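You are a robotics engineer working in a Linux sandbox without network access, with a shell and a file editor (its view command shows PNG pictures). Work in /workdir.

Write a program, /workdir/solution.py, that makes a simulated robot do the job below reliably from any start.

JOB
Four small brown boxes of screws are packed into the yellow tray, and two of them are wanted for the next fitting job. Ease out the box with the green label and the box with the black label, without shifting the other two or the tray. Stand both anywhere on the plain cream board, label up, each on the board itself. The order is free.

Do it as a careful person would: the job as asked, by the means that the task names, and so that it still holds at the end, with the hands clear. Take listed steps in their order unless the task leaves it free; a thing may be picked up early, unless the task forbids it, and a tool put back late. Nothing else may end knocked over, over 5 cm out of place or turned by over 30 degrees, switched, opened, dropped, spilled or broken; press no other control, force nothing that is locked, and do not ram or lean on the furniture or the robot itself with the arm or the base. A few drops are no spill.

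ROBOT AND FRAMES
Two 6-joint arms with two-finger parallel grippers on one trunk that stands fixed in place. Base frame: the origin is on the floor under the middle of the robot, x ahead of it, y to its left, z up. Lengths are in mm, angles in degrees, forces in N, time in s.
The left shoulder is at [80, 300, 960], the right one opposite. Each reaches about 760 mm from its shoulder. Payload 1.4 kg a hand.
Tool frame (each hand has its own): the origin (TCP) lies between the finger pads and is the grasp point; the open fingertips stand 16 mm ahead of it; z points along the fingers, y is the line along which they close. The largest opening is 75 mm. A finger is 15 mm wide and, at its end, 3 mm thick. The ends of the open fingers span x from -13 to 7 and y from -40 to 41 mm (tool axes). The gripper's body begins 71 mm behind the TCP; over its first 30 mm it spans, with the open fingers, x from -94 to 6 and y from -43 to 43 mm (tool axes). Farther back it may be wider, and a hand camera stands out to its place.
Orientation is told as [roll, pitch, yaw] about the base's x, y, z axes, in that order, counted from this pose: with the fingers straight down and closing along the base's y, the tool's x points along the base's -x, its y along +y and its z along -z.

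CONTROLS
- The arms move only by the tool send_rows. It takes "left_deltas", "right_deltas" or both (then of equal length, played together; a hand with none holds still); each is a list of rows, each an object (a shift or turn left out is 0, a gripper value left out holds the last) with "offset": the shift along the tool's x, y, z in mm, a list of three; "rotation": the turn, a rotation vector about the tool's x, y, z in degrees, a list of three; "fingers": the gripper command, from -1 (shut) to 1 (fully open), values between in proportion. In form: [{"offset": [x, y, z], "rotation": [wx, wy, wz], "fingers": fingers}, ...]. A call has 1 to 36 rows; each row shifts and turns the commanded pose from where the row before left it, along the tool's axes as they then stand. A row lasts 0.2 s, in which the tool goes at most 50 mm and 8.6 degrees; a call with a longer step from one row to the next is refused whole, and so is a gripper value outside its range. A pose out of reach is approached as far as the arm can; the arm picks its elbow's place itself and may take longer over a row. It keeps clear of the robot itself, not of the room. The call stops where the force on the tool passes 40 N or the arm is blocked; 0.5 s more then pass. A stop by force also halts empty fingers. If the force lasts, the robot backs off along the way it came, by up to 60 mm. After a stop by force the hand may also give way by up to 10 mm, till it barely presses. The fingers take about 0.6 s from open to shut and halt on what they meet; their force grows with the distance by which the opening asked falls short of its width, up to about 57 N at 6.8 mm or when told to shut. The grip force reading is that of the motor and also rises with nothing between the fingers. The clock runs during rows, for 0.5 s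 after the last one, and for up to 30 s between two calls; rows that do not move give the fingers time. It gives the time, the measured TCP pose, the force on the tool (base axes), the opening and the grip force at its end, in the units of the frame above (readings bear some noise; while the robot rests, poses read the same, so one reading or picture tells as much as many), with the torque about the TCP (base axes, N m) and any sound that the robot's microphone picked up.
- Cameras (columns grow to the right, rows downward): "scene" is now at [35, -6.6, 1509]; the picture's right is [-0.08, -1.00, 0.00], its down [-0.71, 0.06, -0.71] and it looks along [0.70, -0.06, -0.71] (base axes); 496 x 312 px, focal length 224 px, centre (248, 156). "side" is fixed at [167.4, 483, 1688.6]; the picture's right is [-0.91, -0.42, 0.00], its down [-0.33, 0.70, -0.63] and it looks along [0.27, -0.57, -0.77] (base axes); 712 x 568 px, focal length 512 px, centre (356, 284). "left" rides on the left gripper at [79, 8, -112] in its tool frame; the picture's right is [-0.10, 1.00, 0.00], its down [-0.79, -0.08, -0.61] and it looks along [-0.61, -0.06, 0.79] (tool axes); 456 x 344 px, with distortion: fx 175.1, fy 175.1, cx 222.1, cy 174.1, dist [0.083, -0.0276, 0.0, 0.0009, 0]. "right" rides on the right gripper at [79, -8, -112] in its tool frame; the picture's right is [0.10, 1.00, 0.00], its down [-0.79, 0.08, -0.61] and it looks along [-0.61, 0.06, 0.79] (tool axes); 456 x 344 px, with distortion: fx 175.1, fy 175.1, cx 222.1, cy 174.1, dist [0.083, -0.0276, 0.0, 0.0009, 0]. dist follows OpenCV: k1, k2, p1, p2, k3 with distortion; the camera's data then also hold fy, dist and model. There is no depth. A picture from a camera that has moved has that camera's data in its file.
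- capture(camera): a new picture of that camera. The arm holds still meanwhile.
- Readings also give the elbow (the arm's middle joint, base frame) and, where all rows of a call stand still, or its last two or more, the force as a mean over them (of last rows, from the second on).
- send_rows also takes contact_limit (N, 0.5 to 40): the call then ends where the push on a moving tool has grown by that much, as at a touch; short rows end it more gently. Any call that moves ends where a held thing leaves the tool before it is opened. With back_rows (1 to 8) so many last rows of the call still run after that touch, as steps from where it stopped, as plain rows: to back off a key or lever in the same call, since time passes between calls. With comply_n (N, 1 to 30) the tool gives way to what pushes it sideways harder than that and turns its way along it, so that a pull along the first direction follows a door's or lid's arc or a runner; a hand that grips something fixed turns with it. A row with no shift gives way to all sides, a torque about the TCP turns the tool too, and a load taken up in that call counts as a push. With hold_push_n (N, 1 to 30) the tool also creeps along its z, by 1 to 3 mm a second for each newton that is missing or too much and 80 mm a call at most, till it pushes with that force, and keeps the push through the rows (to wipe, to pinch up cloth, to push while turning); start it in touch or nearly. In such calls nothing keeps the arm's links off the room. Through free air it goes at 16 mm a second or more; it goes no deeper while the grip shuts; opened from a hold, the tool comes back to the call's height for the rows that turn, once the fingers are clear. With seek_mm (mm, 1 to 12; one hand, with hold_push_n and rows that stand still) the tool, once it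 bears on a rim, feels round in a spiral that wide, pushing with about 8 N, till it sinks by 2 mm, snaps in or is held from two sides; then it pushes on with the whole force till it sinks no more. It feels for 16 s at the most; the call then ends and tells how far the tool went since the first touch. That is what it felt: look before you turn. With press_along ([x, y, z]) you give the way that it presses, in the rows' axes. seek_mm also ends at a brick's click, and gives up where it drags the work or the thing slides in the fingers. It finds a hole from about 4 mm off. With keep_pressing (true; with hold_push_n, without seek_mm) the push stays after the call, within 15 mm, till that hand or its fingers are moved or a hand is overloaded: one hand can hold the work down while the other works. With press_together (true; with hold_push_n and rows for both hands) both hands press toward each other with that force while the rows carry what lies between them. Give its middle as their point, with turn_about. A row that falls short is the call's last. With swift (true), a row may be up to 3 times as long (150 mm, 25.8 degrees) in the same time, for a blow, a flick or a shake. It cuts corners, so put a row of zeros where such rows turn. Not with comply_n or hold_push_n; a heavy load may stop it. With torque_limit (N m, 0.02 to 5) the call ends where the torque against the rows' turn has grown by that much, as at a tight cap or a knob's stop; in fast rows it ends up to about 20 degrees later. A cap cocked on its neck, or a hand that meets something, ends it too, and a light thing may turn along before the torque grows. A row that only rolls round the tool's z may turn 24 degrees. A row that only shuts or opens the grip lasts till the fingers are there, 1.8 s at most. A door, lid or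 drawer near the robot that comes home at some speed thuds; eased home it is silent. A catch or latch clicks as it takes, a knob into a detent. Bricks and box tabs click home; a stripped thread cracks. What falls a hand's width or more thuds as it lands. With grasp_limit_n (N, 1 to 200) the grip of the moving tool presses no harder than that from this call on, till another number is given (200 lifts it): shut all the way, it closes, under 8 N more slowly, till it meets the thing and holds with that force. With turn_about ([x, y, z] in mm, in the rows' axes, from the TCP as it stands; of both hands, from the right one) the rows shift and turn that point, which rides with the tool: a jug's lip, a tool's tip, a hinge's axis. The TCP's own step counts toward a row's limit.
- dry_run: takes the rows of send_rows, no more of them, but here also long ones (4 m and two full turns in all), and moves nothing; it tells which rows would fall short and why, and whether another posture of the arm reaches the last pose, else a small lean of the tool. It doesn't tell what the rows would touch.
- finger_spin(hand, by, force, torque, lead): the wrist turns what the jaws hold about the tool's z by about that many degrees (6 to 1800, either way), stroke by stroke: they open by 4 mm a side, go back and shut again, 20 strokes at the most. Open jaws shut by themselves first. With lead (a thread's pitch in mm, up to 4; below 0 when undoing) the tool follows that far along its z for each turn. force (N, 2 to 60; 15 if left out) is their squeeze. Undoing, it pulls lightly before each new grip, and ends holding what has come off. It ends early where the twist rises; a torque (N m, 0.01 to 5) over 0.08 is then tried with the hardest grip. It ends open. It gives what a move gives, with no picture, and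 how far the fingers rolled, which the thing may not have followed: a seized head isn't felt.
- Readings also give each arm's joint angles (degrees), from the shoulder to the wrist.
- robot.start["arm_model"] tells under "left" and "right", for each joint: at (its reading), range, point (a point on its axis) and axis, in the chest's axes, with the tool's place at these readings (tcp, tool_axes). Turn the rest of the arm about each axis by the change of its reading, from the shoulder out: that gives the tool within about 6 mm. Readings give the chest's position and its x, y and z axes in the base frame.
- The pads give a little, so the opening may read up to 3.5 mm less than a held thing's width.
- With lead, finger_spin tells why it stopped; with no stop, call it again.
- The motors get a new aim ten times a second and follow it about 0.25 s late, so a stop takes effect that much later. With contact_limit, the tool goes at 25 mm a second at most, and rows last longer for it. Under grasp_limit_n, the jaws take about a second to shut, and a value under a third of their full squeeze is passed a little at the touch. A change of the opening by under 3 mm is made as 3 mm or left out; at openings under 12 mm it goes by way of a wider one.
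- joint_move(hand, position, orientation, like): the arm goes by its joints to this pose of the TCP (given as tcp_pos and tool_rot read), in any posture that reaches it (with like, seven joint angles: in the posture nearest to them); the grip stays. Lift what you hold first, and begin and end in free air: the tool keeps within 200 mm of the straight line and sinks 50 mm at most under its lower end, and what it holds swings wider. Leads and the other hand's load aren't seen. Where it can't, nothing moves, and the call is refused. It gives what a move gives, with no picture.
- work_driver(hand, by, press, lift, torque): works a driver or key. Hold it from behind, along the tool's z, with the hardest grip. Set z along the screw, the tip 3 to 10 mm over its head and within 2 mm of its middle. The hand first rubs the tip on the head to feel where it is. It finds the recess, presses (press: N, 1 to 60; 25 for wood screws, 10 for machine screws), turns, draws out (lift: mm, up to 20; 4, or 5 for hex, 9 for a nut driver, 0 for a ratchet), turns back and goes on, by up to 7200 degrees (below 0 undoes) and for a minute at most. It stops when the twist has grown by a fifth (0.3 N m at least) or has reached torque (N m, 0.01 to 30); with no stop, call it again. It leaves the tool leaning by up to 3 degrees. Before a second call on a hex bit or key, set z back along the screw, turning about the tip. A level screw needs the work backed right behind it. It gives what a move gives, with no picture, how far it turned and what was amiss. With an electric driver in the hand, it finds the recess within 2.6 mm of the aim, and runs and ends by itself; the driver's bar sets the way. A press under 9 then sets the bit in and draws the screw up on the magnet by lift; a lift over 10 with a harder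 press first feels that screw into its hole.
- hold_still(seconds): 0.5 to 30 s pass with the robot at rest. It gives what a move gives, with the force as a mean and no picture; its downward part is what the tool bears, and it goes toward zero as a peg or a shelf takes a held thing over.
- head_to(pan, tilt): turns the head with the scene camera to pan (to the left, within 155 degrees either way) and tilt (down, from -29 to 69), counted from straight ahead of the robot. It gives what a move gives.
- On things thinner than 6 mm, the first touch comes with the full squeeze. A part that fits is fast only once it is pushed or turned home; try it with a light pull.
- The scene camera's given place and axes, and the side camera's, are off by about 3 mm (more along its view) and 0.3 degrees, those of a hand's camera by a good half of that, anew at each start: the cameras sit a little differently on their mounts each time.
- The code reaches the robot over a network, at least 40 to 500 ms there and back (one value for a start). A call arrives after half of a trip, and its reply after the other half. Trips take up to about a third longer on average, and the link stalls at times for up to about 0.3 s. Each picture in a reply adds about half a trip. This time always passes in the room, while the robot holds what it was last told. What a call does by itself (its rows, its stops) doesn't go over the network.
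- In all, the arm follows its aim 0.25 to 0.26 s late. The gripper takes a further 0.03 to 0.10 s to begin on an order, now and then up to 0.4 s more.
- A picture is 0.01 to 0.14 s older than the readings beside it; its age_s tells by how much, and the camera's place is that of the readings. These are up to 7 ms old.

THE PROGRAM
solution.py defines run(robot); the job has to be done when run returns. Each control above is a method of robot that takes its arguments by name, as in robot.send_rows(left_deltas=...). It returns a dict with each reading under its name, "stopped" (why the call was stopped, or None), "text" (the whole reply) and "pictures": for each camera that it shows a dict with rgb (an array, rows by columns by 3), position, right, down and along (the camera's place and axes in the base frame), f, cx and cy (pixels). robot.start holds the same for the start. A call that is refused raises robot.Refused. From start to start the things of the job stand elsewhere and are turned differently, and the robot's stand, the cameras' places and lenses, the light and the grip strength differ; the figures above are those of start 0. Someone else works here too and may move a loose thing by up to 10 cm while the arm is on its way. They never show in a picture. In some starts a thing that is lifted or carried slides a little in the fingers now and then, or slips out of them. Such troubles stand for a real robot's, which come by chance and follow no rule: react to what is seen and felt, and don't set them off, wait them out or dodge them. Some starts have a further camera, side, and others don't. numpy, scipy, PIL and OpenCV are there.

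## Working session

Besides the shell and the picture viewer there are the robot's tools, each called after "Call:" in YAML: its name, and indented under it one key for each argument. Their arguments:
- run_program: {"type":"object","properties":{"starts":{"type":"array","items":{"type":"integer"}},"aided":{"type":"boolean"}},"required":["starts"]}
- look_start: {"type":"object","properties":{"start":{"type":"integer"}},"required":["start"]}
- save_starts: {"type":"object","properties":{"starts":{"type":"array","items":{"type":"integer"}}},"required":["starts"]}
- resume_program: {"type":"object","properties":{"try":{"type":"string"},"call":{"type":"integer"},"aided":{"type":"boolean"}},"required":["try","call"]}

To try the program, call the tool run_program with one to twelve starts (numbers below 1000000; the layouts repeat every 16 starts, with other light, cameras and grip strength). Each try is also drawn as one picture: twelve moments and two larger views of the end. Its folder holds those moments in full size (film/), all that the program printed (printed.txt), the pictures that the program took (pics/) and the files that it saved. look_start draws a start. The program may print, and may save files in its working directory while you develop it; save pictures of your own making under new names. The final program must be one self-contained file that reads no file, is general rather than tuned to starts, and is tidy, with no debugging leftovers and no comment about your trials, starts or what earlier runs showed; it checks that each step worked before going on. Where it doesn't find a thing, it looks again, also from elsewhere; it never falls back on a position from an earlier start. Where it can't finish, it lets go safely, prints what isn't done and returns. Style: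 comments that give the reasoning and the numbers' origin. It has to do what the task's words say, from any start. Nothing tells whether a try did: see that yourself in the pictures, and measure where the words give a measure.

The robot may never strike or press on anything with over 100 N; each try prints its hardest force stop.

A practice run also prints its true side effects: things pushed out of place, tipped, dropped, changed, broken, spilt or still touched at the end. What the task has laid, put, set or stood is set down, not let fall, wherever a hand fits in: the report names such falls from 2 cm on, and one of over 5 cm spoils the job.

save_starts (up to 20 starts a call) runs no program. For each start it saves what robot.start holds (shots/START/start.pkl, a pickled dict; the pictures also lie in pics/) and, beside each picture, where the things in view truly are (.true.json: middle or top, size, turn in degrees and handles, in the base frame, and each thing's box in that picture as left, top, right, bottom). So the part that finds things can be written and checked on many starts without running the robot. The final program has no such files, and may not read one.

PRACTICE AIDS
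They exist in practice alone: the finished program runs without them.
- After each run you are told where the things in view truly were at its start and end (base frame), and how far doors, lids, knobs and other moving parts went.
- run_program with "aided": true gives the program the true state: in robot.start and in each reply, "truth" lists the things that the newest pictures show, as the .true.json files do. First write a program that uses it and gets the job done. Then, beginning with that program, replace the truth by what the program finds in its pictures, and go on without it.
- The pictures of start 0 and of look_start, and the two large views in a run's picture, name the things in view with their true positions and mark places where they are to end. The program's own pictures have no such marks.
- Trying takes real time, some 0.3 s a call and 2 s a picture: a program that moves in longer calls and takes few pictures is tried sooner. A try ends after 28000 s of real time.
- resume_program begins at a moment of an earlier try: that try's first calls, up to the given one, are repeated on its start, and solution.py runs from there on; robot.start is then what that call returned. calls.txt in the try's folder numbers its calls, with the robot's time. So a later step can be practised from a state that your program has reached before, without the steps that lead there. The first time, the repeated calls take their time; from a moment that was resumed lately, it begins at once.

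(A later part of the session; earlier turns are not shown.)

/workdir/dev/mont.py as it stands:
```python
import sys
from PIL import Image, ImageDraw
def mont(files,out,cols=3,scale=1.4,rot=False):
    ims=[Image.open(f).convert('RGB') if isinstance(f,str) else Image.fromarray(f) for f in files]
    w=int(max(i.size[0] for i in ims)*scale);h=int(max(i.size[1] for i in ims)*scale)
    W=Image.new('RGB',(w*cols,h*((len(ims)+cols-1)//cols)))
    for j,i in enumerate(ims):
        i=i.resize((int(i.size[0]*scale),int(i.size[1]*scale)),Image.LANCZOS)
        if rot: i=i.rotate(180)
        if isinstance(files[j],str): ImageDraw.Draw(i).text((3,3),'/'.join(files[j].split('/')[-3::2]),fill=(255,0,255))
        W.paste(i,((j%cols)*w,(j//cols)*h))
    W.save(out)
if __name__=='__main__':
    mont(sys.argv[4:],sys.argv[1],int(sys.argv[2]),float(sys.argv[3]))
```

```bash
cd /workdir/dev; cat job.py; cat devtail.py
```

```text
# ---------------------------------------------------------------------------
# The job
# ---------------------------------------------------------------------------
GRIP_FORCE = 25.0  # holds the heavier box (6 N) safely; the full 57 N would crush a carton
HEADROOM = 18.0    # of a carried box over what it passes: twice the hand's worst error in height
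# Ways to reach the board, from roomy to tight: the fingers' forward lean (each 5 degrees add
# 20 mm of reach, but bring the camera lower), the stretch that the arm keeps in reserve, and
# a box's distance from the board's edge and from the next box.
PLANS = ((38, 30, 20, 30), (42, 25, 16, 26), (46, 20, 14, 24), (50, 16, 12, 22), (54, 12, 10, 22),
         (57, 5, 8, 20))
HAND_SLACK = [5, 5, 5, 2, 2, 2]  # the error of the hand's read pose, mm and degrees


class Job:
    def __init__(self, robot):
        self.robot = robot
        self.hands = [Hand(robot, side) for side in ("left", "right")]
        self.hand = self.hands[1]
        self.things = {}   # what stands on the bench, by name
        self.held = None   # the box in the hand, with its pose in the tool's frame
        self.home = None   # where that box was taken from

    # ----- Looking -----

    def boxes(self, but=None):
        return [t for t in self.things.values() if t.name in LABEL_RGB and t.name != but]

    def carried(self):
        return self.held.at(self.hand.pose @ self.held.pose)

    def left_to_do(self):
        """The wanted boxes that were not seen standing wholly on the board."""
        return [name for name in WANTED if not {name, "board"} <= set(self.things)
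                or self.things["board"].inset(self.things[name].outline()).min() < 0]

    def picture(self, camera):
        return View(self.robot.capture(camera=camera)["pictures"][camera])

    def vantages(self):
        """Pictures of the bench, from one place after another."""
        for pan, tilt in ((-3, 50), (-22, 44), (18, 56)):
            self.robot.head_to(pan=pan, tilt=tilt)
            yield self.picture("scene")
        if "side" in self.robot.start["pictures"]:
            yield self.picture("side")
        for hand in [] if self.held else self.hands[::-1]:
            above = hand_pose([400, hand.arm.base[1] / 2, BENCH + 200], 0, 0)
            hand.move(above, opening=FULL_OPENING)
            view = hand.view()
            self.park(hand)
            yield view

    def survey(self, needed):
        """Find the things afresh, and look on from elsewhere till the needed ones are seen."""
        found = {}
        for view in self.vantages():
            found = {**recognise(view, found), **found}
            if set(needed) <= set(found):
                break
        return found

    def register(self, view, name):
        """Bring the hand's pose roughly in line with the labels that its camera shows."""
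        hand = self.hand
        lids = find_lids(view, self.things[name].pose.out(UP * BOX[2] / 2), 130)
        if name not in lids:
            raise Setback(f"the hand's camera does not show the {name} label")
        ends = np.array([(-30, 0, 0), (30, 0, 0)])
        seen = [n for n in lids if n in self.things]
        points = np.vstack([self.things[n].pose.out(ends + UP * BOX[2] / 2) for n in seen])
        pixels = np.vstack([view.pixels(lids[n].out(ends)) for n in seen])

        def misses(step):
            expected = view.pixels(points, hand.pose.nudged(step) @ hand.mount)
            return np.r_[(expected - pixels).ravel() / 3, step / HAND_SLACK / 1.5]

        result = least_squares(misses, np.zeros(6), loss="soft_l1")
        print("  register", seen, result.x, np.abs(result.fun).max().round(1))  # DEV
        if np.abs(misses(result.x)).max() > 3.5:
            raise Setback("the boxes are no longer where they were seen")
        hand.place_at(hand.pose.nudged(result.x))

    def look(self, view=None, far=False, loose=0.7):
        """Measure in the hand's camera how the hand, the held box and the things truly stand.

        After a `far` move the hand's error has changed, and edges are sought farther afield.
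        `loose` is the things' own error in mm. Gives the share of each thing that matched.
        """
        hand = self.hand
        view = view or hand.view()
        view.camera = hand.pose @ hand.mount
        shares = {}
        if self.held:
            # The pads keep a box square to them, but it can slide between them.
            slacks = [[0] * 6, [3, 0.5, 7, 0.3, 1, 0.3]]
            _, (box,), tally = fit(view, hand.pose, [self.carried()], slacks, [12, 8, 6, 4, 3, 2], tries=5)
            self.held = box.at(Pose(hand.pose.into(box.pose.p), self.held.pose.R))
            shares[box.name] = share(tally[0])
            dev_show("held", view, view.camera, [box], tally, hand)  # DEV
            print("  held", self.held.pose.p, rotvec(self.held.pose.R))  # DEV
            mask_box(view, box)
        things = list(self.things.values())
        fixed = [[0] * 6] * len(things)
        spans = [22, 16, 12, 8, 6, 4, 3] if far else [8, 6, 4, 3]
        pose, _, _ = fit(view, hand.pose, things, [np.multiply(HAND_SLACK, 1.5 if far else 1)] + fixed,
                         spans, tries=12 if far else 1)
        slacks = [HAND_SLACK] + [[loose, loose, 0, 0, 0, 0.7 * loose]] * len(things)
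        pose, things, tally = fit(view, pose, things, slacks, [5, 4, 3, 2, 2] if loose > 1 else [3, 2, 2])
        dev_show("far" if far else "look", view, pose @ hand.mount, things, tally, hand)  # DEV
        hand.place_at(pose)
        self.things = {t.name: t for t in things}
        return {**shares, **{t.name: share(row) for t, row in zip(things, tally)}}

    # ----- Planning -----

    def spot(self, box, grip, plan):
        """Where to stand the box so that the other wanted one has room too, or None.

        `grip` is the hand's pose in the box's frame.
        """
        _, reserve, edge, gap = plan
        board, arm = self.things["board"], self.hand.arm
        spots = []
        for u, v, swing in itertools.product(range(-48, 49, 4), range(-132, 133, 4), (0, -15, 15)):
            p = board.pose.out([u, v, (BOARD[2] + BOX[2]) / 2])
            there = box.at(level(p, arm.heading(p) + swing - grip.yaw))
            hand = there.pose.shifted(UP * HEADROOM) @ grip
            if arm.reserve(hand) > reserve and board.inset(there.outline()).min() > edge:
                # The camera trails low, 140 mm behind the fingers, and needs its own room.
                camera = level(hand.p, hand.yaw).out(CORNERS * (60, 20, 0) - (100, 0, 0))
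                spots.append((arm.reserve(hand) - abs(swing) / 5, there.pose, there.outline(), camera))
        for other in self.boxes(but=box.name):
            spots = [s for s in spots if clearance(np.array(s[2:]), other.outline()).min() > gap]
        spots.sort(key=lambda s: -s[0])
        if set(self.left_to_do()) <= {box.name}:
            return spots[0][1] if spots else None
        # The first box goes beyond the second's place, so that nothing is carried over it.
        shapes = np.array([s[2:] for s in spots])
        way = np.array([np.linalg.norm(s[1].p - self.home.p) for s in spots])
        for i in range(1, len(spots)):
            first, second = np.where(way[i] > way[:i], [[i] * i, range(i)], [range(i), [i] * i])
            free = clearance(shapes[first, :1], shapes[second]).min(1) > gap + 6
            if free.any():
                return spots[first[free.argmax()]][1]
        return None

    def grip_pose(self, box, tilt, above=None):
        """The hand's pose for gripping a box, or so far `above` its lid, and its opening.

        The fingers are wedges. They go as deep as the gaps to the neighbours let them,
        and each runs down the middle of its gap.
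        """
        heading = self.hand.arm.heading(box.pose.p)
        lid = level(box.pose.out(UP * BOX[2] / 2), heading + wrap(box.pose.yaw - heading, 180))
        gaps = np.array([min([20.0] + [clearance(box.outline(), other.outline())
                                       for other in self.boxes(but=box.name)
                                       if side * lid.into(other.pose.p)[1] > 30]) for side in (1, -1)])
        thickness = np.clip(gaps.min() - 4, 5, 9)
        play = np.clip((gaps - thickness) / 2, 1, 4)
        if above is None:
            along = np.interp(-thickness, -WEDGE[1], WEDGE[0])
            above = along * np.cos(np.radians(tilt)) + 6 * np.sin(np.radians(tilt))
        # The pads bear 4 mm ahead of the TCP, and so over the box's middle.
        return hand_pose(lid.out([-4, (play[0] - play[1]) / 2, above]), lid.yaw, tilt), BOX[1] + play.sum()

    # ----- Moving -----

    def park(self, hand):
        """Raise the hand and swing it outward, out of the head camera's view of the work."""
        outward = np.sign(hand.arm.base[1])
        rest = hand_pose(hand.arm.base + (190, outward * 170, 80), outward * 35, 15)
        if np.linalg.norm(rest.p - hand.pose.p) > 30:
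            hand.move(hand.pose.shifted(UP * max(0, BENCH + 120 - hand.pose.p[2])), rest, opening=0)

    def pick(self, name):
        """Grip a box between its neighbours, checking the hand's place at each step down."""
        box = self.things[name]
        self.hand = hand = min(self.hands, key=lambda h: np.linalg.norm(h.arm.base - box.pose.p))
        self.home = box.pose
        for plan in PLANS:
            tilt = plan[0]
            if self.spot(box, hand_pose(UP * BOX[2] / 2, 0, tilt), plan):
                break
        else:
            raise Setback("no free place on the board is within reach")
        print("  plan", name, plan)  # DEV

        # From above and behind, the camera sees the lids past the shut fingers.
        over, _ = self.grip_pose(box, tilt, 80)
        back = turn(UP * over.yaw) @ (-1, 0, 0)
        vantage = hand_pose(over.p + 55 * back, over.yaw, 27)
        hand.move(vantage.shifted(back * max(0, 25 - hand.arm.reserve(vantage))), opening=0)
        view = hand.view()
        if not hand.calibrated:
            hand.calibrate(view)
        self.register(view, name)
        self.look(view, loose=2)

        # The fingertips are 16 mm lower than the TCP: clear of the lid, at it, in the gaps, home.
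        heights, stage = (36, 23, 8, None), 0
        hand.engaged = True
        for _ in range(14):
            goal, opening = self.grip_pose(self.things[name], tilt, heights[stage])
            hand.move(goal, opening=opening if stage == 0 else None, speed=120 if stage == 0 else 50)
            view = hand.view()
            if self.look(view)[name] < 0.55:
                raise Setback(f"the {name} box is no longer where it was seen")
            goal, _ = self.grip_pose(self.things[name], tilt, heights[stage])
            miss = level(goal.p, goal.yaw).into(hand.pose.p)
            print("  miss", heights[stage], miss, rotvec(hand.pose.R @ goal.R.T), round(opening, 1))  # DEV
            if stage > 1 and miss[2] > 7:
                stage = 1  # a finger has landed on a lid: up again, rather than drag it
            elif (np.abs(miss) < ((8, 5, 6), (5, 1.5, 4), (5, 2, 4), (5, 3, 2.5))[stage]).all():
                stage += 1
                if stage == len(heights):
                    break
        else:
            raise Setback(f"the fingers do not get round the {name} box")

        hand.set_opening(0, grasp_limit_n=GRIP_FORCE)
        if not hand.holds_box:
            raise Setback(f"the fingers did not shut on the {name} box")
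        self.look()
        box = self.things.pop(name)
        self.home, self.held = box.pose, box.at(hand.pose.inverse() @ box.pose)
        print("  held", self.held.pose.p, rotvec(self.held.pose.R))  # DEV

    def lift(self):
        """Take up the box's weight bit by bit, so that it does not jump, and draw it straight up."""
        hand = self.hand
        start = hand.pose
        for load in np.arange(2.5, 11, 1.5):
            hand.move(start.shifted(UP * 4), speed=30, load=load)
            print("  lift miss", difference(hand.pose, start), "load", load, round(hand.weigh(), 1))  # DEV
            if hand.pose.p[2] > start.p[2] + 5:
                break
        else:
            raise Setback(f"the {self.held.name} box does not come up")
        hand.load = hand.weigh()
        hand.move(start.shifted(UP * (BOX[2] + HEADROOM)), speed=50)
        hand.load = hand.weigh()
        print("  lift miss", difference(hand.pose, start), "load", round(hand.load, 1))  # DEV
        self.look()

    def passing_height(self, box):
        """How high the box's middle has to be here to clear what lies under it or close by."""
        tops = [t.top for t in self.things.values() if clearance(box.outline(), t.outline()) < 20]
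        return max([BENCH] + tops) + HEADROOM + BOX[2] / 2

    def carry(self, goal):
        """Take the held box to above `goal`, level and just clear of whatever lies on the way."""
        start = self.carried().pose
        path = [between(level(start.p, start.yaw), goal, share) for share in np.linspace(0, 1, 25)]
        places = np.array([pose.p for pose in path])
        heights = np.array([self.passing_height(self.held.at(pose)) for pose in path])
        # It climbs and sinks on ramps, which the soft arm can follow.
        apart = np.linalg.norm(places[:, None, :2] - places[:, :2], axis=2)
        places[:, 2] = (heights - 0.7 * apart).max(1)
        grip = self.held.pose.inverse()
        self.hand.move(*[Pose(p, pose.R) @ grip for p, pose in zip(places, path)], speed=110)

    def set_down(self, spot, landmarks):
        """Bring the held box to `spot`, steering by the `landmarks`, stand it there and let go."""
        there = self.held.at(spot)
        # It may be off by what keeps it on the board and leaves a finger's room beside it.
        edge = self.things["board"].inset(there.outline()).min()
        tolerance = max(3, min([12, abs(edge) - 3] + [clearance(there.outline(), other.outline()) - 11
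                                                      for other in self.boxes()]))
        self.carry(spot)
        for attempt in range(7):
            shares = self.look(far=attempt == 0)
            if max(shares[name] for name in landmarks) < 0.55:
                raise Setback("the place for the box does not look as it did")
            box = self.carried()
            aside = np.linalg.norm((box.outline() - there.outline())[:, :2], axis=1).max()
            low = box.foot < there.foot + 8
            print("  box miss", difference(box.pose, spot), "aside", aside.round(1), "tol", round(tolerance, 1), "weigh", round(self.hand.weigh(), 1))  # DEV
            if low and aside < tolerance:
                return self.release()
            # Down only from nearly above the spot, and never sideways along the support.
            down = not low and aside < tolerance + 4
            height = spot.p[2] - 2 if down else self.passing_height(there)
            self.shift(Pose([*spot.p[:2], height], spot.R) @ self.held.pose.inverse())
        raise Setback("the box does not get to its place")

    def shift(self, pose, load=None):
        """A short move with a box. Under a load the robot may take its lag for a block and stop."""
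        try:
            self.hand.move(pose, speed=45, load=load)
        except Setback:
            if not self.hand.holds_box:
                raise

    def release(self):
        """Lower the box till something bears it and a newton more, and only then open."""
        hand = self.hand
        start = hand.pose
        for depth in range(2, 100, 6):
            self.shift(start.shifted(UP * -depth), load=-1.5)
            print("  borne", round(hand.weigh(), 1), difference(hand.pose, start))  # DEV
            if hand.weigh() < 0 or start.p[2] - hand.pose.p[2] < depth - 8:
                break
        self.shift(hand.pose, load=0)
        hand.set_opening(BOX[1] + 8)
        self.held = None

    # ----- The whole -----

    def clear(self):
        """Open an empty hand, draw it up and back out of any gap, and park both."""
        hand = self.hand
        self.held, hand.load = None, 0.0
        if hand.engaged:
            hand.set_opening(max(hand.gap, BOX[1] + 5))
            back = turn(UP * hand.pose.yaw) @ (-1, 0, 0)
            hand.move(hand.pose.shifted(UP * 30 + 15 * back), hand.pose.shifted(UP * 70 + 80 * back), speed=90)
            hand.engaged = False
        for each in self.hands:
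            self.park(each)

    def free_spot(self):
        grip = self.held.pose.inverse()
        return next(filter(None, (self.spot(self.held, grip, plan) for plan in PLANS)), None)

    def step(self):
        """Take the next box to the board, or go on with the one in the hand; False if none is left."""
        if self.held and self.hand.holds_box:
            # Back over the box's old place, the arm leaves the head a free view of the board.
            self.carry(self.home)
            self.look(far=True)
            found = self.survey(["board"])
            self.things.update({n: found[n] for n in self.things if n in found and (
                n == "board" or found["board"].inset(found[n].pose.p) > 0)})
            spot = self.free_spot()
        else:
            self.clear()
            needed = ("tray", "board", *WANTED)
            self.things = self.survey(needed)
            if not self.left_to_do():
                return False
            if not set(needed) <= set(self.things):
                raise Setback("not found: " + ", ".join(set(needed) - set(self.things)))
            self.pick(self.left_to_do()[0])
            spot = self.free_spot()
            self.lift()
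        if spot:
            print("  spot", spot.p, round(spot.yaw), "reserve", round(self.hand.arm.reserve(spot @ self.held.pose.inverse())))  # DEV
            self.set_down(spot, ["board"])
        else:
            self.set_down(self.home, list(self.things))
        return True


def run(robot):
    job = Job(robot)
    for _ in range(10):
        try:
            if not job.step():
                print("Done: both boxes stand on the board.")
                return
        except (Setback, robot.Refused) as why:
            print("Setback:", why)
    print("Not done:", job.left_to_do())


# ----- development only -----
import pickle, traceback
np.set_printoptions(precision=1, suppress=True, linewidth=200)
_NAMES={'box of three and a half by sixteen screws':'green','box of five by seventy screws':'black','box of four by forty screws':'purple','box of four by thirty screws':'blue','cream panel offcut':'board','parts tray':'tray'}
_LOG=[];_N=[0]
_OUT=open('dev.txt','w');_print=print
def print(*a,**k):
    _print(*a,**k,file=_OUT);_OUT.flush()
    if str(a[0]).lower().startswith(('setback','traceback','not done','done')): _print(str(' '.join(map(str,a))).replace('; the commanded pose is now the measured one','')[-300:])
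_TR={}
def dev_show(tag, view, camera, things, tally, hand=None):
    _N[0]+=1
    e=''
    if hand is not None and tag!='held':
        pose=camera@hand.mount.inverse()
        e=f"err {pose.p-hand.read.p} {rotvec(pose.R@hand.read.R.T)} step {difference(pose,hand.pose)}"
    print(f" #{_N[0]} {tag} {e}",' '.join(f"{t.name}:{q[0]/max(q[1],1e-9):.2f}/{q[1]:.0f}" + (f"{t.pose.p.round()}{t.pose.yaw:.0f}" if tag=='survey' else '') for t,q in zip(things,tally) if q[1]>0))
    _LOG.append(('show',_N[0],tag,view.rgb.astype('uint8'),view.free.astype('f2'),view.focal,view.centre,view.dist,camera.p,camera.R,[(t.name,t.pose.p,t.pose.R) for t in things],
        dict(prior=(view.camera.p,view.camera.R),mount=(view.mount.p,view.mount.R),truth=dict(_TR),read=hand and (hand.read.p,hand.read.R))))
class _Spy:
    def __init__(s,r):
        s._r=r;s.start=r.start;s.Refused=r.Refused;s.T={};s.n=0;_LOG.append(('call','start',{},r.start));s.truth(r.start)
    def truth(s,r):
        for t in r.get('truth',[]):
            n=_NAMES.get(t['name'])
            if n:
                v=(t['centre'],round(wrap(t['yaw']+0.5)-0.5),t.get('tilt'))
                if s.T.get(n)!=v: print('   TRUTH',n,*v)
                s.T[n]=v;_TR[n]=t
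    def __getattr__(s,name):
        f=getattr(s._r,name)
        def g(**kw):
            r=f(**kw);s.n+=1;_LOG.append(('call',name,kw,r))
            if name=='send_rows':
                side='right' if 'right_deltas' in kw else 'left'
                snd=[l for l in r['text'].split('\n') if 'sound' in l or 'heard' in l]
                print(f"[{s.n}] t={r['clock']} {side[0]} {len(kw[side+'_deltas'])} rows",r[side+'_tcp_pos'],r[side+'_tool_rot'],'F',r[side+'_contact_force'],'gap',r[side+'_finger_gap'],r[side+'_finger_force'],'STOP '+str(r['stopped']) if r['stopped'] else '',*snd)
            s.truth(r)
            return r
        return g
_run=run
def run(robot):
    try: _run(_Spy(robot))
    except Exception: print(traceback.format_exc())
    pickle.dump(_LOG,open('log.pkl','wb'))
```

```bash
cd /workdir/dev; cat t10.py; cat show.py; cat summ.py; cat vt.py; ls ../runs
```

```text
import sys,time;sys.path.insert(0,'/workdir');import os;os.chdir('/tmp')
import solution as S,pickle,numpy as np
sys.path.insert(0,'/workdir/dev');os.chdir('/workdir/dev')
from vt import shot
S.print=lambda *a,**k:None
for s in range(16):
    d,T=shot(s)
    class R: start=d
    j=S.Job(R);t=time.time();j.things=S.recognise(S.View(d['pictures']['scene']),{});t1=time.time()-t
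    o=f"{s} {t1:.1f}s "+' '.join(f"{n}:{np.linalg.norm(x.pose.p-T[n].pose.p):.0f}" for n,x in j.things.items())
    j.things={n:S.Thing(n,x.half*2,S.Pose(x.pose.p,x.pose.R)) for n,x in T.items()}
    for name in S.WANTED:
        box=j.things[name];j.home=box.pose;t=time.time()
        for plan in S.PLANS:
            g=S.hand_pose(S.UP*27.5,0,plan[0]);sp=j.spot(box,g,plan)
            if sp: break
        if sp: o+=f" | {name} {plan[0]} {sp.p[:2].round()} {sp.yaw:.0f} res {j.hand.arm.reserve(sp@g):.0f} {time.time()-t:.1f}s";j.things[name]=box.at(sp)
        else: o+=' NONE'
    print(o)
import sys
from vt import *
from mont import mont
def shows(run):
    for e in pickle.load(open(f'/workdir/runs/{run}/log.pkl','rb')):
        if e[0]=='show':
            _,n,tag,rgb,free,focal,centre,dist,p,R,th=e[:11];x=e[11] if len(e)>11 else {}
            v=View.__new__(View);v.rgb=rgb.astype('f');v.free=free.astype('f');v.focal=focal;v.centre=centre;v.dist=dist;v.camera=Pose(p,R);v.root=np.sqrt(v.rgb);v.mount=Pose(*x.get('mount',(np.zeros(3),np.eye(3))));v.x=x
            yield n,tag,v,[Thing(nm,BOARD if nm=='board' else TRAY if nm=='tray' else BOX,Pose(pp,RR)) for nm,pp,RR in th]
if __name__=='__main__':
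    ims=[]
    for a in sys.argv[1:]:
        run,ns=a.split(':');ns=[int(x) for x in ns.split(',')]
        for n,tag,v,th in shows(run):
            if n in ns:
                rgb=v.rgb.copy();im=draw(v,v.camera,th,1.3)
                raw=cv2.resize(rgb,None,fx=1.3,fy=1.3).astype('uint8');m=cv2.resize(v.free,None,fx=1.3,fy=1.3)<.5;im[m]=raw[m]
                if tag!='survey': im=im[::-1,::-1].copy()
                cv2.putText(im,f'{run} #{n} {tag}',(3,14),0,.5,(255,0,255));ims.append(im)
    mont(ims,'/workdir/pics/m0.png',min(3,len(ims)),1)
import sys,glob,re
for r in sys.argv[1:]:
  for f in sorted(glob.glob(f'/workdir/runs/{r}_*/dev.txt'),key=lambda f:int(f.split('start')[1].split('/')[0])):
    o=[];h0=None
    for l in open(f):
        l=l.strip()
        if l.startswith('plan'): o.append('\n   '+l.split()[1]+l.split('(')[1][:2]);h0=None;n=0
        elif l.startswith('miss'): o.append('.')
        elif l.startswith('held ['):
            import numpy as np
            v=np.array(l.split('[')[1].split(']')[0].split(),float)
            if h0 is None:h0=v
            else:o.append(f' s{np.linalg.norm(v-h0):.0f}')
        elif l.startswith('spot'): o.append(' res'+l.split()[-1])
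        elif l.startswith('box miss'):
            v=l.split('[')[1].split(']')[0].split();o.append(f"({l.split('aside')[1].split()[0]},z{float(v[2]):.0f})")
        elif ' far ' in l: o.append(' far:'+(re.findall(r'board:(\S+)',l)+['-'])[0])
        elif l.startswith('borne'): o.append(' b'+l.split()[1])
        elif 'STOP' in l: o.append(' STOP['+l.split('STOP')[1].split(':')[1].split(';')[0][:22]+']')
        elif l.startswith(('Setback','Done','Not done','Traceback')) and 'stopped in' not in l: o.append(' <'+l[:50]+'>')
    print(f.split('/')[-2],''.join(o))
from vision import *
import pickle,json,glob,time
np.set_printoptions(precision=1,suppress=True,linewidth=170)
NAMES={'box of three and a half by sixteen screws':'green','box of five by seventy screws':'black','box of four by forty screws':'purple','box of four by thirty screws':'blue','cream panel offcut':'board','parts tray':'tray'}
def truth_things(lst):
    o={}
    for t in lst:
        n=NAMES.get(t['name'])
        if n:
            size=BOARD if n=='board' else TRAY if n=='tray' else BOX
            p=np.array(t['centre']);p[2]=np.mean(t['foot_top_z'])
            o[n]=Thing(n,size,level(p,wrap(t['yaw']-90,180) if n=='tray' else wrap(t['yaw'],180) if n=='board' else wrap(t['yaw']-180)))
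    return o
def shot(s):
    d=pickle.load(open(f'../shots/{s}/start.pkl','rb'));l=[]
    for f in glob.glob(f'../shots/{s}/pics/*.true.json'): l+=json.load(open(f))['things']
    return d,truth_things(l)
def draw(view,camera,things,sc=3):
    im=cv2.resize(view.rgb,None,fx=sc,fy=sc,interpolation=cv2.INTER_CUBIC).clip(0,255).astype('uint8')
    im[cv2.resize(view.free,None,fx=sc,fy=sc)<.5,2]=120
    for t,(local,found,normal,_,w) in zip(things,edge_marks(view,camera,things,3)):
        if not len(local): continue
        px=view.pixels(t.pose.out(local),camera)
        for p,f,n,ww in zip(px,found,normal,w):
            ok=ww>.1 and np.linalg.norm(p-f)<1.2
            d=n[::-1]*(1,-1)*2
            cv2.line(im,tuple((((p-d)+.5)*sc*16-8).astype(int)),tuple((((p+d)+.5)*sc*16-8).astype(int)),(0,255,255) if ok else (255,0,0),1,cv2.LINE_AA,4)
    return im
002_start0
002_start1
003_start0
004_start0
004_start1
004_start3
005_start2
005_start3
005_start4
005_start5
005_start6
005_start7
006_start0
007_start0
007_start2
007_start3
007_start4
007_start5
007_start6
008_start2
008_start3
009_start2
009_start3
009_start4
009_start5
009_start6
009_start7
009_start8
009_start9
```

```bash
cd /workdir/dev; cat ../runs/009_start3/dev.txt | cut -c1-220 | head -230
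```

```text
   TRUTH green [580.0, -223.0, 930.0] -180 0
   TRUTH board [593.0, 110.0, 909.0] -180 0
   TRUTH black [580.0, -297.0, 930.0] -180 0
   TRUTH tray [580.0, -260.0, 917.0] 90 0
   TRUTH blue [580.0, -371.0, 930.0] -180 0
   TRUTH purple [580.0, -149.0, 930.0] -180 0
[1] t=3.1 l 12 rows [249.7, 469.3, 1039.7] [0.0, -15.1, 35.0] F [-2.5, -2.3, -1.8] gap 0.0 44.3 
[2] t=6.3 r 12 rows [250.7, -470.3, 1040.1] [-0.1, -14.9, -34.8] F [-2.7, 5.6, -4.1] gap 0.0 44.4 
 #1 survey  board:1.00/26[589. 111. 909.]0 tray:0.74/33[ 573. -257.  918.]1 green:0.97/18[ 572. -221.  930.]-1 blue:1.00/16[ 571. -366.  930.]-1 purple:1.00/20[ 573. -147.  930.]-0 black:1.00/16[ 571. -294.  930.]-0
  plan green (54, 12, 10, 22)
[5] t=17.2 r 12 rows [512.3, -219.7, 1038.1] [0.2, -27.1, -1.5] F [-8.5, -2.1, -5.6] gap 0.0 44.3 
CAL [ 0.   0.4 -5. ] 0.41 0.5
  register ['purple', 'black', 'green', 'blue'] [10.5 -1.1 -1.9 -0.1  0.6  2.2] 3.0
 #2 look err [-7.8  0.6 -1.7] [ 0.6  2.  -1.8] step [ 2.4  1.4  1.4 -0.5  1.4  0.1] board:1.00/31 tray:0.72/71 green:1.00/20 blue:0.98/34 purple:0.94/33 black:0.88/33
[7] t=20.9 r 9 rows [573.5, -220.1, 996.2] [-2.4, -55.7, 2.7] F [0.3, -0.4, -1.0] gap 64.2 0.0 
 #3 look err [-7.1  1.  -5.7] [ 1.   2.8 -1.5] step [-1.   0.9 -0.5 -0.4  0.8 -0.1] board:1.00/3 tray:1.00/2 green:0.91/41 blue:1.00/22 purple:0.90/51 black:0.98/48
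  miss 36 [-1.4  1.9 -4.4] [-0.3  1.  -0.1] 64.4
[9] t=22.6 r 2 rows [574.1, -219.9, 986.6] [-1.7, -56.6, 2.6] F [5.0, 1.1, 0.5] gap 64.2 0.2 
 #4 look err [-7.9  3.3 -5.4] [ 0.9  2.6 -1.3] step [-0.9  2.3  0.4 -0.1 -0.1  0.1] board:1.00/3 tray:1.00/2 green:1.00/42 blue:0.92/12 purple:0.95/46 black:0.93/53
  miss 23 [-1.8  3.1 -0.5] [-0.  -0.   0.2] 64.1
[11] t=24.3 r 2 rows [573.8, -222.2, 986.0] [-1.5, -56.3, 2.3] F [-4.0, 0.3, -1.0] gap 64.2 0.1 
 #5 look err [-8.   3.6 -5. ] [ 0.9  2.6 -1.4] step [-0.   0.3  0.3  0.  -0.  -0.1] board:1.00/3 tray:1.00/2 green:1.00/42 blue:0.94/15 purple:0.97/46 black:0.94/53
  miss 23 [-1.9  1.  -0.4] [0.1 0.3 0. ] 64.1
[13] t=26.2 r 3 rows [575.6, -223.0, 971.7] [-1.8, -56.4, 2.6] F [-0.5, 0.5, 2.4] gap 64.2 0.1 
 #6 look err [-8.2  3.4 -4.5] [ 0.9  2.6 -1.2] step [-0.2 -0.2  0.5  0.  -0.   0.2] board:1.00/3 tray:1.00/10 green:0.88/34 blue:0.80/13 purple:1.00/33 black:0.92/40
  miss 8 [-0.4 -0.1  0.5] [-0.   0.2 -0.1] 64.2
[15] t=28.0 r 3 rows [577.1, -222.3, 957.9] [-1.9, -56.3, 2.6] F [0.1, 0.6, 1.6] gap 64.2 0.0 
 #7 look err [-7.7  3.  -5.1] [ 1.2  2.9 -1. ] step [ 0.5 -0.4 -0.6  0.3  0.3  0.2] board:1.00/3 tray:1.00/10 green:0.93/15 purple:1.00/16 black:0.93/20
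  miss None [ 1.5  0.1 -0.8] [0.3 0.5 0.1] 64.2
[17] t=29.9 r 2 rows [577.3, -222.5, 958.0] [-1.7, -56.4, 2.5] F [1.5, 1.0, 2.0] gap 58.8 21.4 
 #8 look err [-8.3  2.7 -5.2] [ 1.3  3.  -1. ] step [-0.6 -0.2 -0.1  0.1  0.2  0.1] board:1.00/3 tray:1.00/10 green:0.86/15 purple:1.00/16 black:1.00/20
  held [15.1 -0.1 15.8] [   0.  -126.6   -0.6]
[19] t=33.2 r 5 rows [578.0, -223.0, 961.4] [-1.8, -56.4, 2.8] F [-0.7, -0.1, -4.5] gap 58.8 20.8 
   TRUTH green [580.0, -223.0, 932.0] -180 0
  lift miss [ 0.7 -0.5  4.1 -0.1 -0.   0.1] load 2.5 2.3
[20] t=34.5 r 3 rows [581.3, -221.0, 971.4] [-1.2, -58.3, 2.1] F [-1.4, 0.3, -3.0] gap 58.8 20.6 
   TRUTH green [585.0, -222.0, 942.0] -180 2
  lift miss [ 4.1  1.6 13.9  0.3 -1.9 -0.1] load 4.0 2.6
[21] t=37.2 r 7 rows [578.7, -223.1, 1030.0] [-1.4, -56.9, 2.3] F [0.1, 0.2, -4.5] gap 58.8 22.8 
   TRUTH green [582.0, -223.0, 996.0] -179 2
  lift miss [ 1.4 -0.5 72.7  0.2 -0.5 -0.1] load 1.7
   TRUTH green [582.0, -223.0, 997.0] -179 2
 #9 held  green:1.00/29
  held [18.7 -0.3 18.5] [   0.  -126.6   -0.6]
 #10 look err [-7.2  4.1 -6.8] [ 1.   2.8 -1.1] step [ 1.   1.3 -1.5 -0.4 -0.3 -0.1] board:1.00/6 tray:1.00/2 blue:0.96/24 purple:0.88/44 black:0.96/44
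  spot [568.   83.6 945.5] 22 reserve 26
[23] t=41.8 r 16 rows [571.5, 80.3, 994.3] [-1.1, -55.5, 24.0] F [-7.0, -7.3, -4.8] gap 58.5 22.5 
   TRUTH green [576.0, 76.0, 952.0] -157 1
 #11 held  green:0.83/34
  held [23.9 -0.1 22.1] [   0.  -126.6   -0.6]
 #12 far err [-4.7 -1.4 -8.2] [-1.1  2.6 -1.4] step [ 3.7 -2.4 -1.6 -0.9 -0.4 -0.3] board:1.00/37
  box miss [ 2.  -4.2  7.4 -1.2  0.2 -0.3] aside 4.9 tol 11.2 weigh 1.9
[25] t=44.9 r 5 rows [570.0, 79.4, 987.1] [-1.3, -54.8, 24.3] F [4.1, 3.6, 5.0] gap 58.5 22.5 
   TRUTH green [574.0, 75.0, 946.0] -157 1
  borne -1.0 [-1.7 -0.9 -6.3 -0.4  0.6  0. ]
[26] t=46.3 r 3 rows [570.2, 79.0, 987.3] [-1.3, -54.8, 24.1] F [-6.4, -6.5, -3.0] gap 58.5 21.9 
   TRUTH green [574.0, 75.0, 946.0] -158 1
[27] t=47.5 r 2 rows [570.6, 79.4, 988.1] [-1.2, -55.0, 23.9] F [0.1, -0.1, -0.5] gap 68.6 0.0 
   TRUTH green [574.0, 74.0, 945.0] -158 0
[28] t=48.7 r 2 rows [570.6, 79.5, 988.1] [-1.2, -55.0, 23.9] F [-0.5, -1.1, -0.6] gap 68.6 0.1 
[29] t=51.2 r 8 rows [496.9, 49.4, 1055.1] [-2.1, -54.5, 24.7] F [5.1, 4.7, 2.0] gap 68.6 0.2 
[30] t=55.6 r 18 rows [255.6, -474.8, 1042.5] [0.8, -17.7, -34.2] F [-3.9, 3.0, -5.0] gap 0.0 28.4 
 #13 survey  board:1.00/26[589. 111. 909.]0 tray:0.77/33[ 574. -257.  918.]1 green:0.97/20[569.  74. 946.]23 blue:1.00/16[ 571. -366.  930.]-1 purple:1.00/20[ 573. -147.  930.]-0 black:1.00/20[ 571. -294.  930.]0
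  plan black (54, 12, 10, 22)
[33] t=65.9 r 11 rows [519.0, -294.0, 1044.8] [0.7, -29.8, 1.1] F [-7.6, -0.5, -3.2] gap 0.0 29.0 
  register ['blue', 'purple', 'black'] [-3.4  0.6 -1.1 -1.4 -0.2  1.3] 0.5
 #14 look err [-8.6  2.1 -0.2] [ 1.   2.2 -2. ] step [-3.2  1.   2.4 -0.3 -0.4 -0.3] board:1.00/14 tray:0.77/65 green:1.00/3 blue:0.98/35 purple:0.98/36 black:1.00/26
[35] t=69.4 r 8 rows [574.6, -296.2, 995.9] [-3.6, -55.6, 3.7] F [1.2, -0.6, 0.1] gap 66.0 0.1 
 #15 look err [-9.   0.9 -5.2] [ 1.7  2.3 -1.1] step [-1.4 -1.1 -1.1 -0.   0.2  0.3] tray:0.34/4 blue:0.82/48 purple:0.92/31 black:0.87/42
  miss 36 [-1.3 -1.1 -3.8] [-0.2  0.7 -0. ] 66.2
[37] t=71.1 r 2 rows [575.8, -294.2, 989.2] [-3.0, -56.4, 3.5] F [0.5, 0.0, 1.8] gap 66.0 0.0 
 #16 look err [-9.4  0.9 -4.4] [ 1.6  1.5 -1.2] step [-0.5  0.1  0.9 -0.1 -0.9 -0.1] tray:1.00/4 blue:0.98/48 purple:0.88/29 black:1.00/44
  miss 23 [-0.4  0.4  3. ] [-0.  -1.   0.1] 66.0
[39] t=73.1 r 3 rows [575.8, -294.7, 970.5] [-3.0, -55.5, 3.2] F [-5.8, -0.3, -1.0] gap 66.0 0.1 
 #17 look err [-8.9  2.8 -4.4] [ 1.4  1.7 -1.3] step [ 0.6  1.8 -0.2 -0.2  0.2 -0.1] tray:0.76/10 blue:0.90/38 purple:0.95/28 black:0.97/35
  miss 8 [-0.2  0.3 -1.2] [-0.2  0.2 -0.2] 66.0
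[41] t=75.0 r 3 rows [574.9, -296.6, 956.7] [-2.5, -55.4, 2.6] F [-0.4, 0.4, 2.4] gap 66.0 0.0 
 #18 look err [-9.4  3.6 -4.4] [ 1.7  1.9 -0.8] step [-0.5  0.8  0.   0.2  0.2  0.5] tray:0.88/12 blue:0.88/17 purple:1.00/18 black:0.87/14
  miss None [-1.1  1.  -0.7] [0.2 0.5 0.1] 66.0
[43] t=77.1 r 2 rows [574.9, -297.0, 956.1] [-2.8, -55.5, 2.9] F [1.2, -0.9, 3.3] gap 59.3 21.2 
   TRUTH black [580.0, -296.0, 930.0] -180 0
 #19 look err [-10.    3.5  -4. ] [ 1.7  1.9 -0.6] step [-0.5 -0.1  0.4  0.   0.1  0.2] tray:1.00/13 blue:1.00/17 purple:1.00/17 black:0.89/13
  held [13.2 -0.9 17.1] [   0.5 -126.4   -0.4]
[45] t=80.2 r 5 rows [574.7, -296.4, 958.1] [-2.9, -55.4, 3.0] F [-5.3, -0.1, -5.4] gap 59.3 21.1 
   TRUTH black [580.0, -296.0, 931.0] -180 0
  lift miss [-0.5  0.7  2.8 -0.1  0.1 -0. ] load 2.5 2.2
[46] t=81.5 r 3 rows [574.8, -297.3, 959.1] [-2.7, -55.3, 2.9] F [-1.3, 1.1, -7.3] gap 59.3 20.3 
   TRUTH black [579.0, -296.0, 931.0] -180 0
  lift miss [-0.4 -0.2  3.9  0.   0.2  0. ] load 4.0 4.0
[47] t=83.0 r 3 rows [575.4, -296.3, 960.5] [-2.7, -55.6, 3.0] F [0.9, 0.4, -7.9] gap 59.3 20.7 
   TRUTH black [580.0, -296.0, 931.0] -180 0
  lift miss [ 0.2  0.7  5.2  0.  -0.1  0.1] load 5.5 5.9
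[48] t=85.9 r 8 rows [591.4, -298.9, 1082.3] [-3.9, -65.3, 3.3] F [2.6, 0.8, 0.5] gap 36.1 0.0 STOP stopped in row 8 (right hand): the held thing left the tool; the commanded pose is now the measured one
   TRUTH black [580.0, -299.0, 930.0] 179 0
Setback: stopped in row 8 (right hand): the held thing left the tool; the commanded pose is now the measured one
[49] t=87.2 r 2 rows [591.4, -298.4, 1082.1] [-3.9, -65.2, 3.3] F [-1.0, -0.2, -0.5] gap 65.3 0.1 
[50] t=89.7 r 8 rows [511.7, -297.7, 1152.0] [-4.0, -65.3, 3.3] F [2.8, -0.3, 1.9] gap 65.3 0.1 
[51] t=93.2 r 12 rows [253.3, -477.2, 1035.5] [-1.0, -15.9, -33.3] F [1.1, -1.1, 2.3] gap 0.0 39.8 
 #20 survey  board:1.00/26[589. 111. 909.]0 tray:0.74/33[ 573. -257.  918.]1 green:0.97/20[569.  74. 946.]23 blue:1.00/16[ 571. -366.  930.]-1 purple:0.97/20[ 573. -147.  930.]-0 black:1.00/20[ 572. -295.  930.]-1
  plan black (54, 12, 10, 22)
[54] t=103.3 r 11 rows [522.6, -295.9, 1039.5] [-1.3, -28.8, 1.4] F [0.5, -0.4, 1.1] gap 0.0 40.0 
  register ['blue', 'black'] [-0.1  0.3  0.7 -0.1 -0.1  0.3] 0.2
 #21 look err [-7.6  2.3 -0.1] [ 1.4  2.5 -1.6] step [ 2.7 -1.5 -0.4 -0.1  0.7 -0. ] board:1.00/14 tray:0.78/65 green:1.00/1 blue:0.93/36 purple:0.93/38 black:0.97/26
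[56] t=106.8 r 8 rows [574.0, -296.2, 995.8] [-4.0, -56.2, 3.0] F [8.1, -0.9, 0.3] gap 65.8 0.1 
 #22 look err [-8.5  3.  -5. ] [ 1.6  2.1 -1.1] step [-1.8  0.6 -1.4 -0.3 -0.4 -0.3] tray:0.56/7 blue:0.79/47 purple:0.92/32 black:0.98/43
  miss 36 [-2.4  0.4 -4.5] [-0.6 -0.1 -0.3] 66.0
[58] t=108.6 r 2 rows [576.2, -296.8, 986.1] [-2.6, -56.4, 2.1] F [-3.0, 0.6, 0.3] gap 65.8 0.1 
 #23 look err [-9.2  5.7 -4.5] [ 1.3  1.6 -0.8] step [-0.7  2.7  0.4 -0.3 -0.6  0.2] tray:0.67/4 blue:0.93/51 purple:0.92/30 black:0.99/43
  miss 23 [-0.9  2.6 -0.2] [-0.2 -0.9  0.2] 66.0
[60] t=110.4 r 2 rows [576.3, -299.7, 984.5] [-2.0, -55.5, 1.7] F [-4.5, 1.2, -1.0] gap 65.8 0.2 
 #24 look err [-8.8  5.7 -4.1] [ 1.5  2.4 -1. ] step [ 0.5  0.   0.3  0.1  0.8 -0.1] tray:0.67/4 blue:0.90/52 purple:0.95/30 black:0.98/43
  miss 23 [ 0.1 -0.2 -1.3] [0.3 0.8 0. ] 66.0
[62] t=112.2 r 3 rows [576.5, -297.7, 970.4] [-2.6, -56.1, 2.3] F [0.5, -0.8, 2.2] gap 65.8 0.0 
 #25 look err [-9.3  3.6 -3.8] [ 1.5  2.4 -0.7] step [-0.5 -2.1  0.4 -0.   0.   0.2] tray:1.00/10 blue:0.86/38 purple:0.89/28 black:0.91/35
  miss 8 [-0.3 -0.7 -0. ] [0.  0.2 0.1] 66.0
[64] t=114.1 r 3 rows [577.0, -296.9, 959.1] [-2.7, -56.4, 2.3] F [1.3, 0.1, 2.8] gap 65.8 0.1 
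 #26 look err [-8.9  2.9 -4.5] [ 1.9  2.8 -1.2] step [ 0.4 -0.6 -0.7  0.4  0.4 -0.4] tray:0.81/13 blue:0.93/19 purple:1.00/18 black:0.84/16
  miss None [ 1.1  0.1 -0.8] [ 0.4  0.4 -0.3] 66.0
[66] t=116.2 r 2 rows [576.5, -297.1, 957.7] [-2.8, -56.4, 2.3] F [0.6, 0.3, 2.4] gap 59.3 21.1 
   TRUTH black [580.0, -298.0, 930.0] 179 0
 #27 look err [-8.7  2.6 -4.1] [ 1.9  2.4 -1.2] step [ 0.1 -0.3  0.5 -0.  -0.4 -0. ] tray:0.70/13 blue:1.00/17 purple:1.00/17 black:0.89/14
  held [15.6 -0.6 16.4] [  -0.6 -126.    -0.2]
[68] t=119.1 r 5 rows [576.4, -296.9, 959.8] [-2.7, -56.1, 2.3] F [-3.1, -1.1, -5.1] gap 59.3 20.8 
   TRUTH black [579.0, -298.0, 931.0] 179 0
  lift miss [-0.2 -0.1  3.   0.   0.3 -0. ] load 2.5 2.7
[69] t=120.5 r 3 rows [576.6, -296.6, 960.5] [-2.9, -56.4, 2.4] F [7.4, -0.5, -2.2] gap 59.3 21.1 
   TRUTH black [580.0, -298.0, 931.0] 179 0
  lift miss [-0.   0.2  3.7 -0.1  0.  -0.1] load 4.0 4.3
[70] t=121.9 r 3 rows [576.6, -298.1, 960.8] [-2.9, -56.4, 2.3] F [0.8, 0.4, -6.8] gap 59.3 20.9 
  lift miss [-0.  -1.3  4.  -0.1  0.  -0.2] load 5.5 5.6
[71] t=123.2 r 3 rows [578.4, -295.6, 963.4] [-2.5, -57.1, 2.3] F [2.1, -0.1, -7.1] gap 59.3 21.1 
   TRUTH black [581.0, -297.0, 932.0] 179 1
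  lift miss [ 1.8  1.1  6.5  0.2 -0.7  0.1] load 7.0 6.6
[72] t=125.7 r 8 rows [579.1, -298.8, 1031.7] [-3.0, -57.1, 2.3] F [-0.6, -0.1, -9.0] gap 59.3 20.5 
   TRUTH black [582.0, -298.0, 1001.0] 179 1
  lift miss [ 2.5 -2.  74.8 -0.1 -0.7 -0.3] load 5.8
   TRUTH black [583.0, -298.0, 1001.0] 179 1
 #28 held  black:1.00/24
  held [15.2 -0.4 18.1] [  -0.6 -126.    -0.2]
 #29 look err [-10.5   0.1  -6.3] [2.3 3.  0.1] step [-1.8 -2.5 -2.1  0.5  0.6  1.3] tray:0.29/11 blue:0.63/40 purple:0.67/38
  spot [607.9  -8.4 945.5] 14 reserve 46
[74] t=130.4 r 16 rows [610.9, -8.1, 994.0] [-3.4, -56.9, 16.0] F [-13.6, -10.3, -9.6] gap 59.3 20.9 
   TRUTH black [615.0, -12.0, 962.0] -167 2
   TRUTH black [616.0, -12.0, 962.0] -167 2
 #30 held  black:0.81/24
  held [15.  -0.2 18.8] [  -0.6 -126.    -0.2]
 #31 far err [-5.5 -2.5 -9.5] [-0.3  3.1 -0.3] step [ 4.8 -0.2 -3.2 -1.9 -0.4 -0.3] board:0.00/7 tray:0.00/15 green:0.93/40 purple:1.00/11
Setback: the place for the box does not look as it did
[76] t=135.7 r 16 rows [572.7, -294.0, 1030.8] [-0.4, -56.4, -0.6] F [4.0, 0.9, -7.2] gap 59.3 20.4 
   TRUTH black [576.0, -292.0, 996.0] 179 1
 #32 held  black:0.80/29
  held [18.5  0.  18.8] [  -0.6 -126.    -0.2]
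 #33 far err [-7.   4.8 -8.2] [ 1.7  2.3 -0.1] step [-1.   5.6  1.3  1.3 -0.7  0.1] board:1.00/1 tray:0.00/1 blue:0.74/43 purple:1.00/43
   TRUTH black [576.0, -293.0, 996.0] 179 1
 #34 survey  board:1.00/26[589. 111. 909.]0 green:0.97/20[569.  74. 946.]23 purple:1.00/20[ 575. -148.  928.]0
  spot [609.   -5.1 945.5] 14 reserve 41
[80] t=148.0 r 16 rows [611.4, -10.0, 998.8] [-2.3, -56.3, 15.5] F [-9.9, -6.7, -8.8] gap 59.0 20.2 
   TRUTH black [615.0, -14.0, 957.0] -167 1
 #35 held  black:0.86/31
  held [23.5  0.3 21.1] [  -0.6 -126.    -0.2]
 #36 far err [ -4.7  -5.6 -12.9] [ 2.6  3.6 -0.1] step [ 3.3 -8.3 -4.7  1.5  1.  -0. ] board:0.93/7 tray:0.82/17 green:0.83/38 purple:0.57/14
  box miss [ 0.4 -8.   8.1  1.6  1.   0.1] aside 9.2 tol 11.6 weigh 5.9
[82] t=150.8 r 3 rows [610.0, -0.9, 988.9] [-5.7, -56.8, 18.2] F [-6.3, -4.5, -5.4] gap 59.0 20.5 
   TRUTH black [614.0, -5.0, 948.0] -167 3
 #37 held  black:0.87/31
  held [23.2  0.2 21.6] [  -0.6 -126.    -0.2]
 #38 look err [ -5.5  -6.5 -12.4] [ 3.1  2.6 -0. ] step [-1.  -0.5  0.5  0.4 -1.1  0.1] board:0.93/7 tray:0.78/18 green:0.79/39 purple:0.38/10
  box miss [-0.6 -0.1 -1.   0.4 -1.1  0.1] aside 1.5 tol 11.6 weigh 5.8
[84] t=153.9 r 9 rows [610.7, 1.2, 984.8] [-5.1, -57.1, 17.7] F [4.0, 1.4, 5.3] gap 59.3 20.6 
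   TRUTH black [616.0, -4.0, 947.0] -167 3
  borne -1.8 [ 1.   1.6 -3.5  0.4 -0.1 -0.1]
[85] t=155.2 r 3 rows [610.7, 1.2, 985.3] [-5.2, -57.2, 17.7] F [-3.4, -3.2, 0.7] gap 59.3 20.3 
[86] t=157.1 r 2 rows [611.1, 0.5, 985.7] [-4.9, -57.2, 17.3] F [-2.6, -3.1, -0.9] gap 68.1 0.1 
   TRUTH black [616.0, -5.0, 945.0] -167 0
[87] t=158.3 r 2 rows [611.2, 0.5, 985.7] [-4.8, -57.2, 17.3] F [-1.9, -1.2, -0.2] gap 68.1 0.1 
[88] t=160.7 r 8 rows [534.4, -17.6, 1052.8] [-5.0, -57.0, 17.7] F [8.1, 4.2, 2.1] gap 68.1 0.0 
[89] t=164.8 r 17 rows [262.3, -473.4, 1044.0] [-3.2, -16.4, -31.8] F [-2.1, 2.8, -2.9] gap 0.5 0.1 
 #39 survey  board:1.00/24[589. 111. 909.]0 tray:0.82/33[ 573. -256.  918.]0 green:0.95/20[569.  74. 946.]23 blue:1.00/20[ 571. -366.  930.]-1 purple:1.00/20[ 573. -147.  930.]-1 black:0.97/20[610.  -4. 946.]12
Done: both boxes stand on the board.
```

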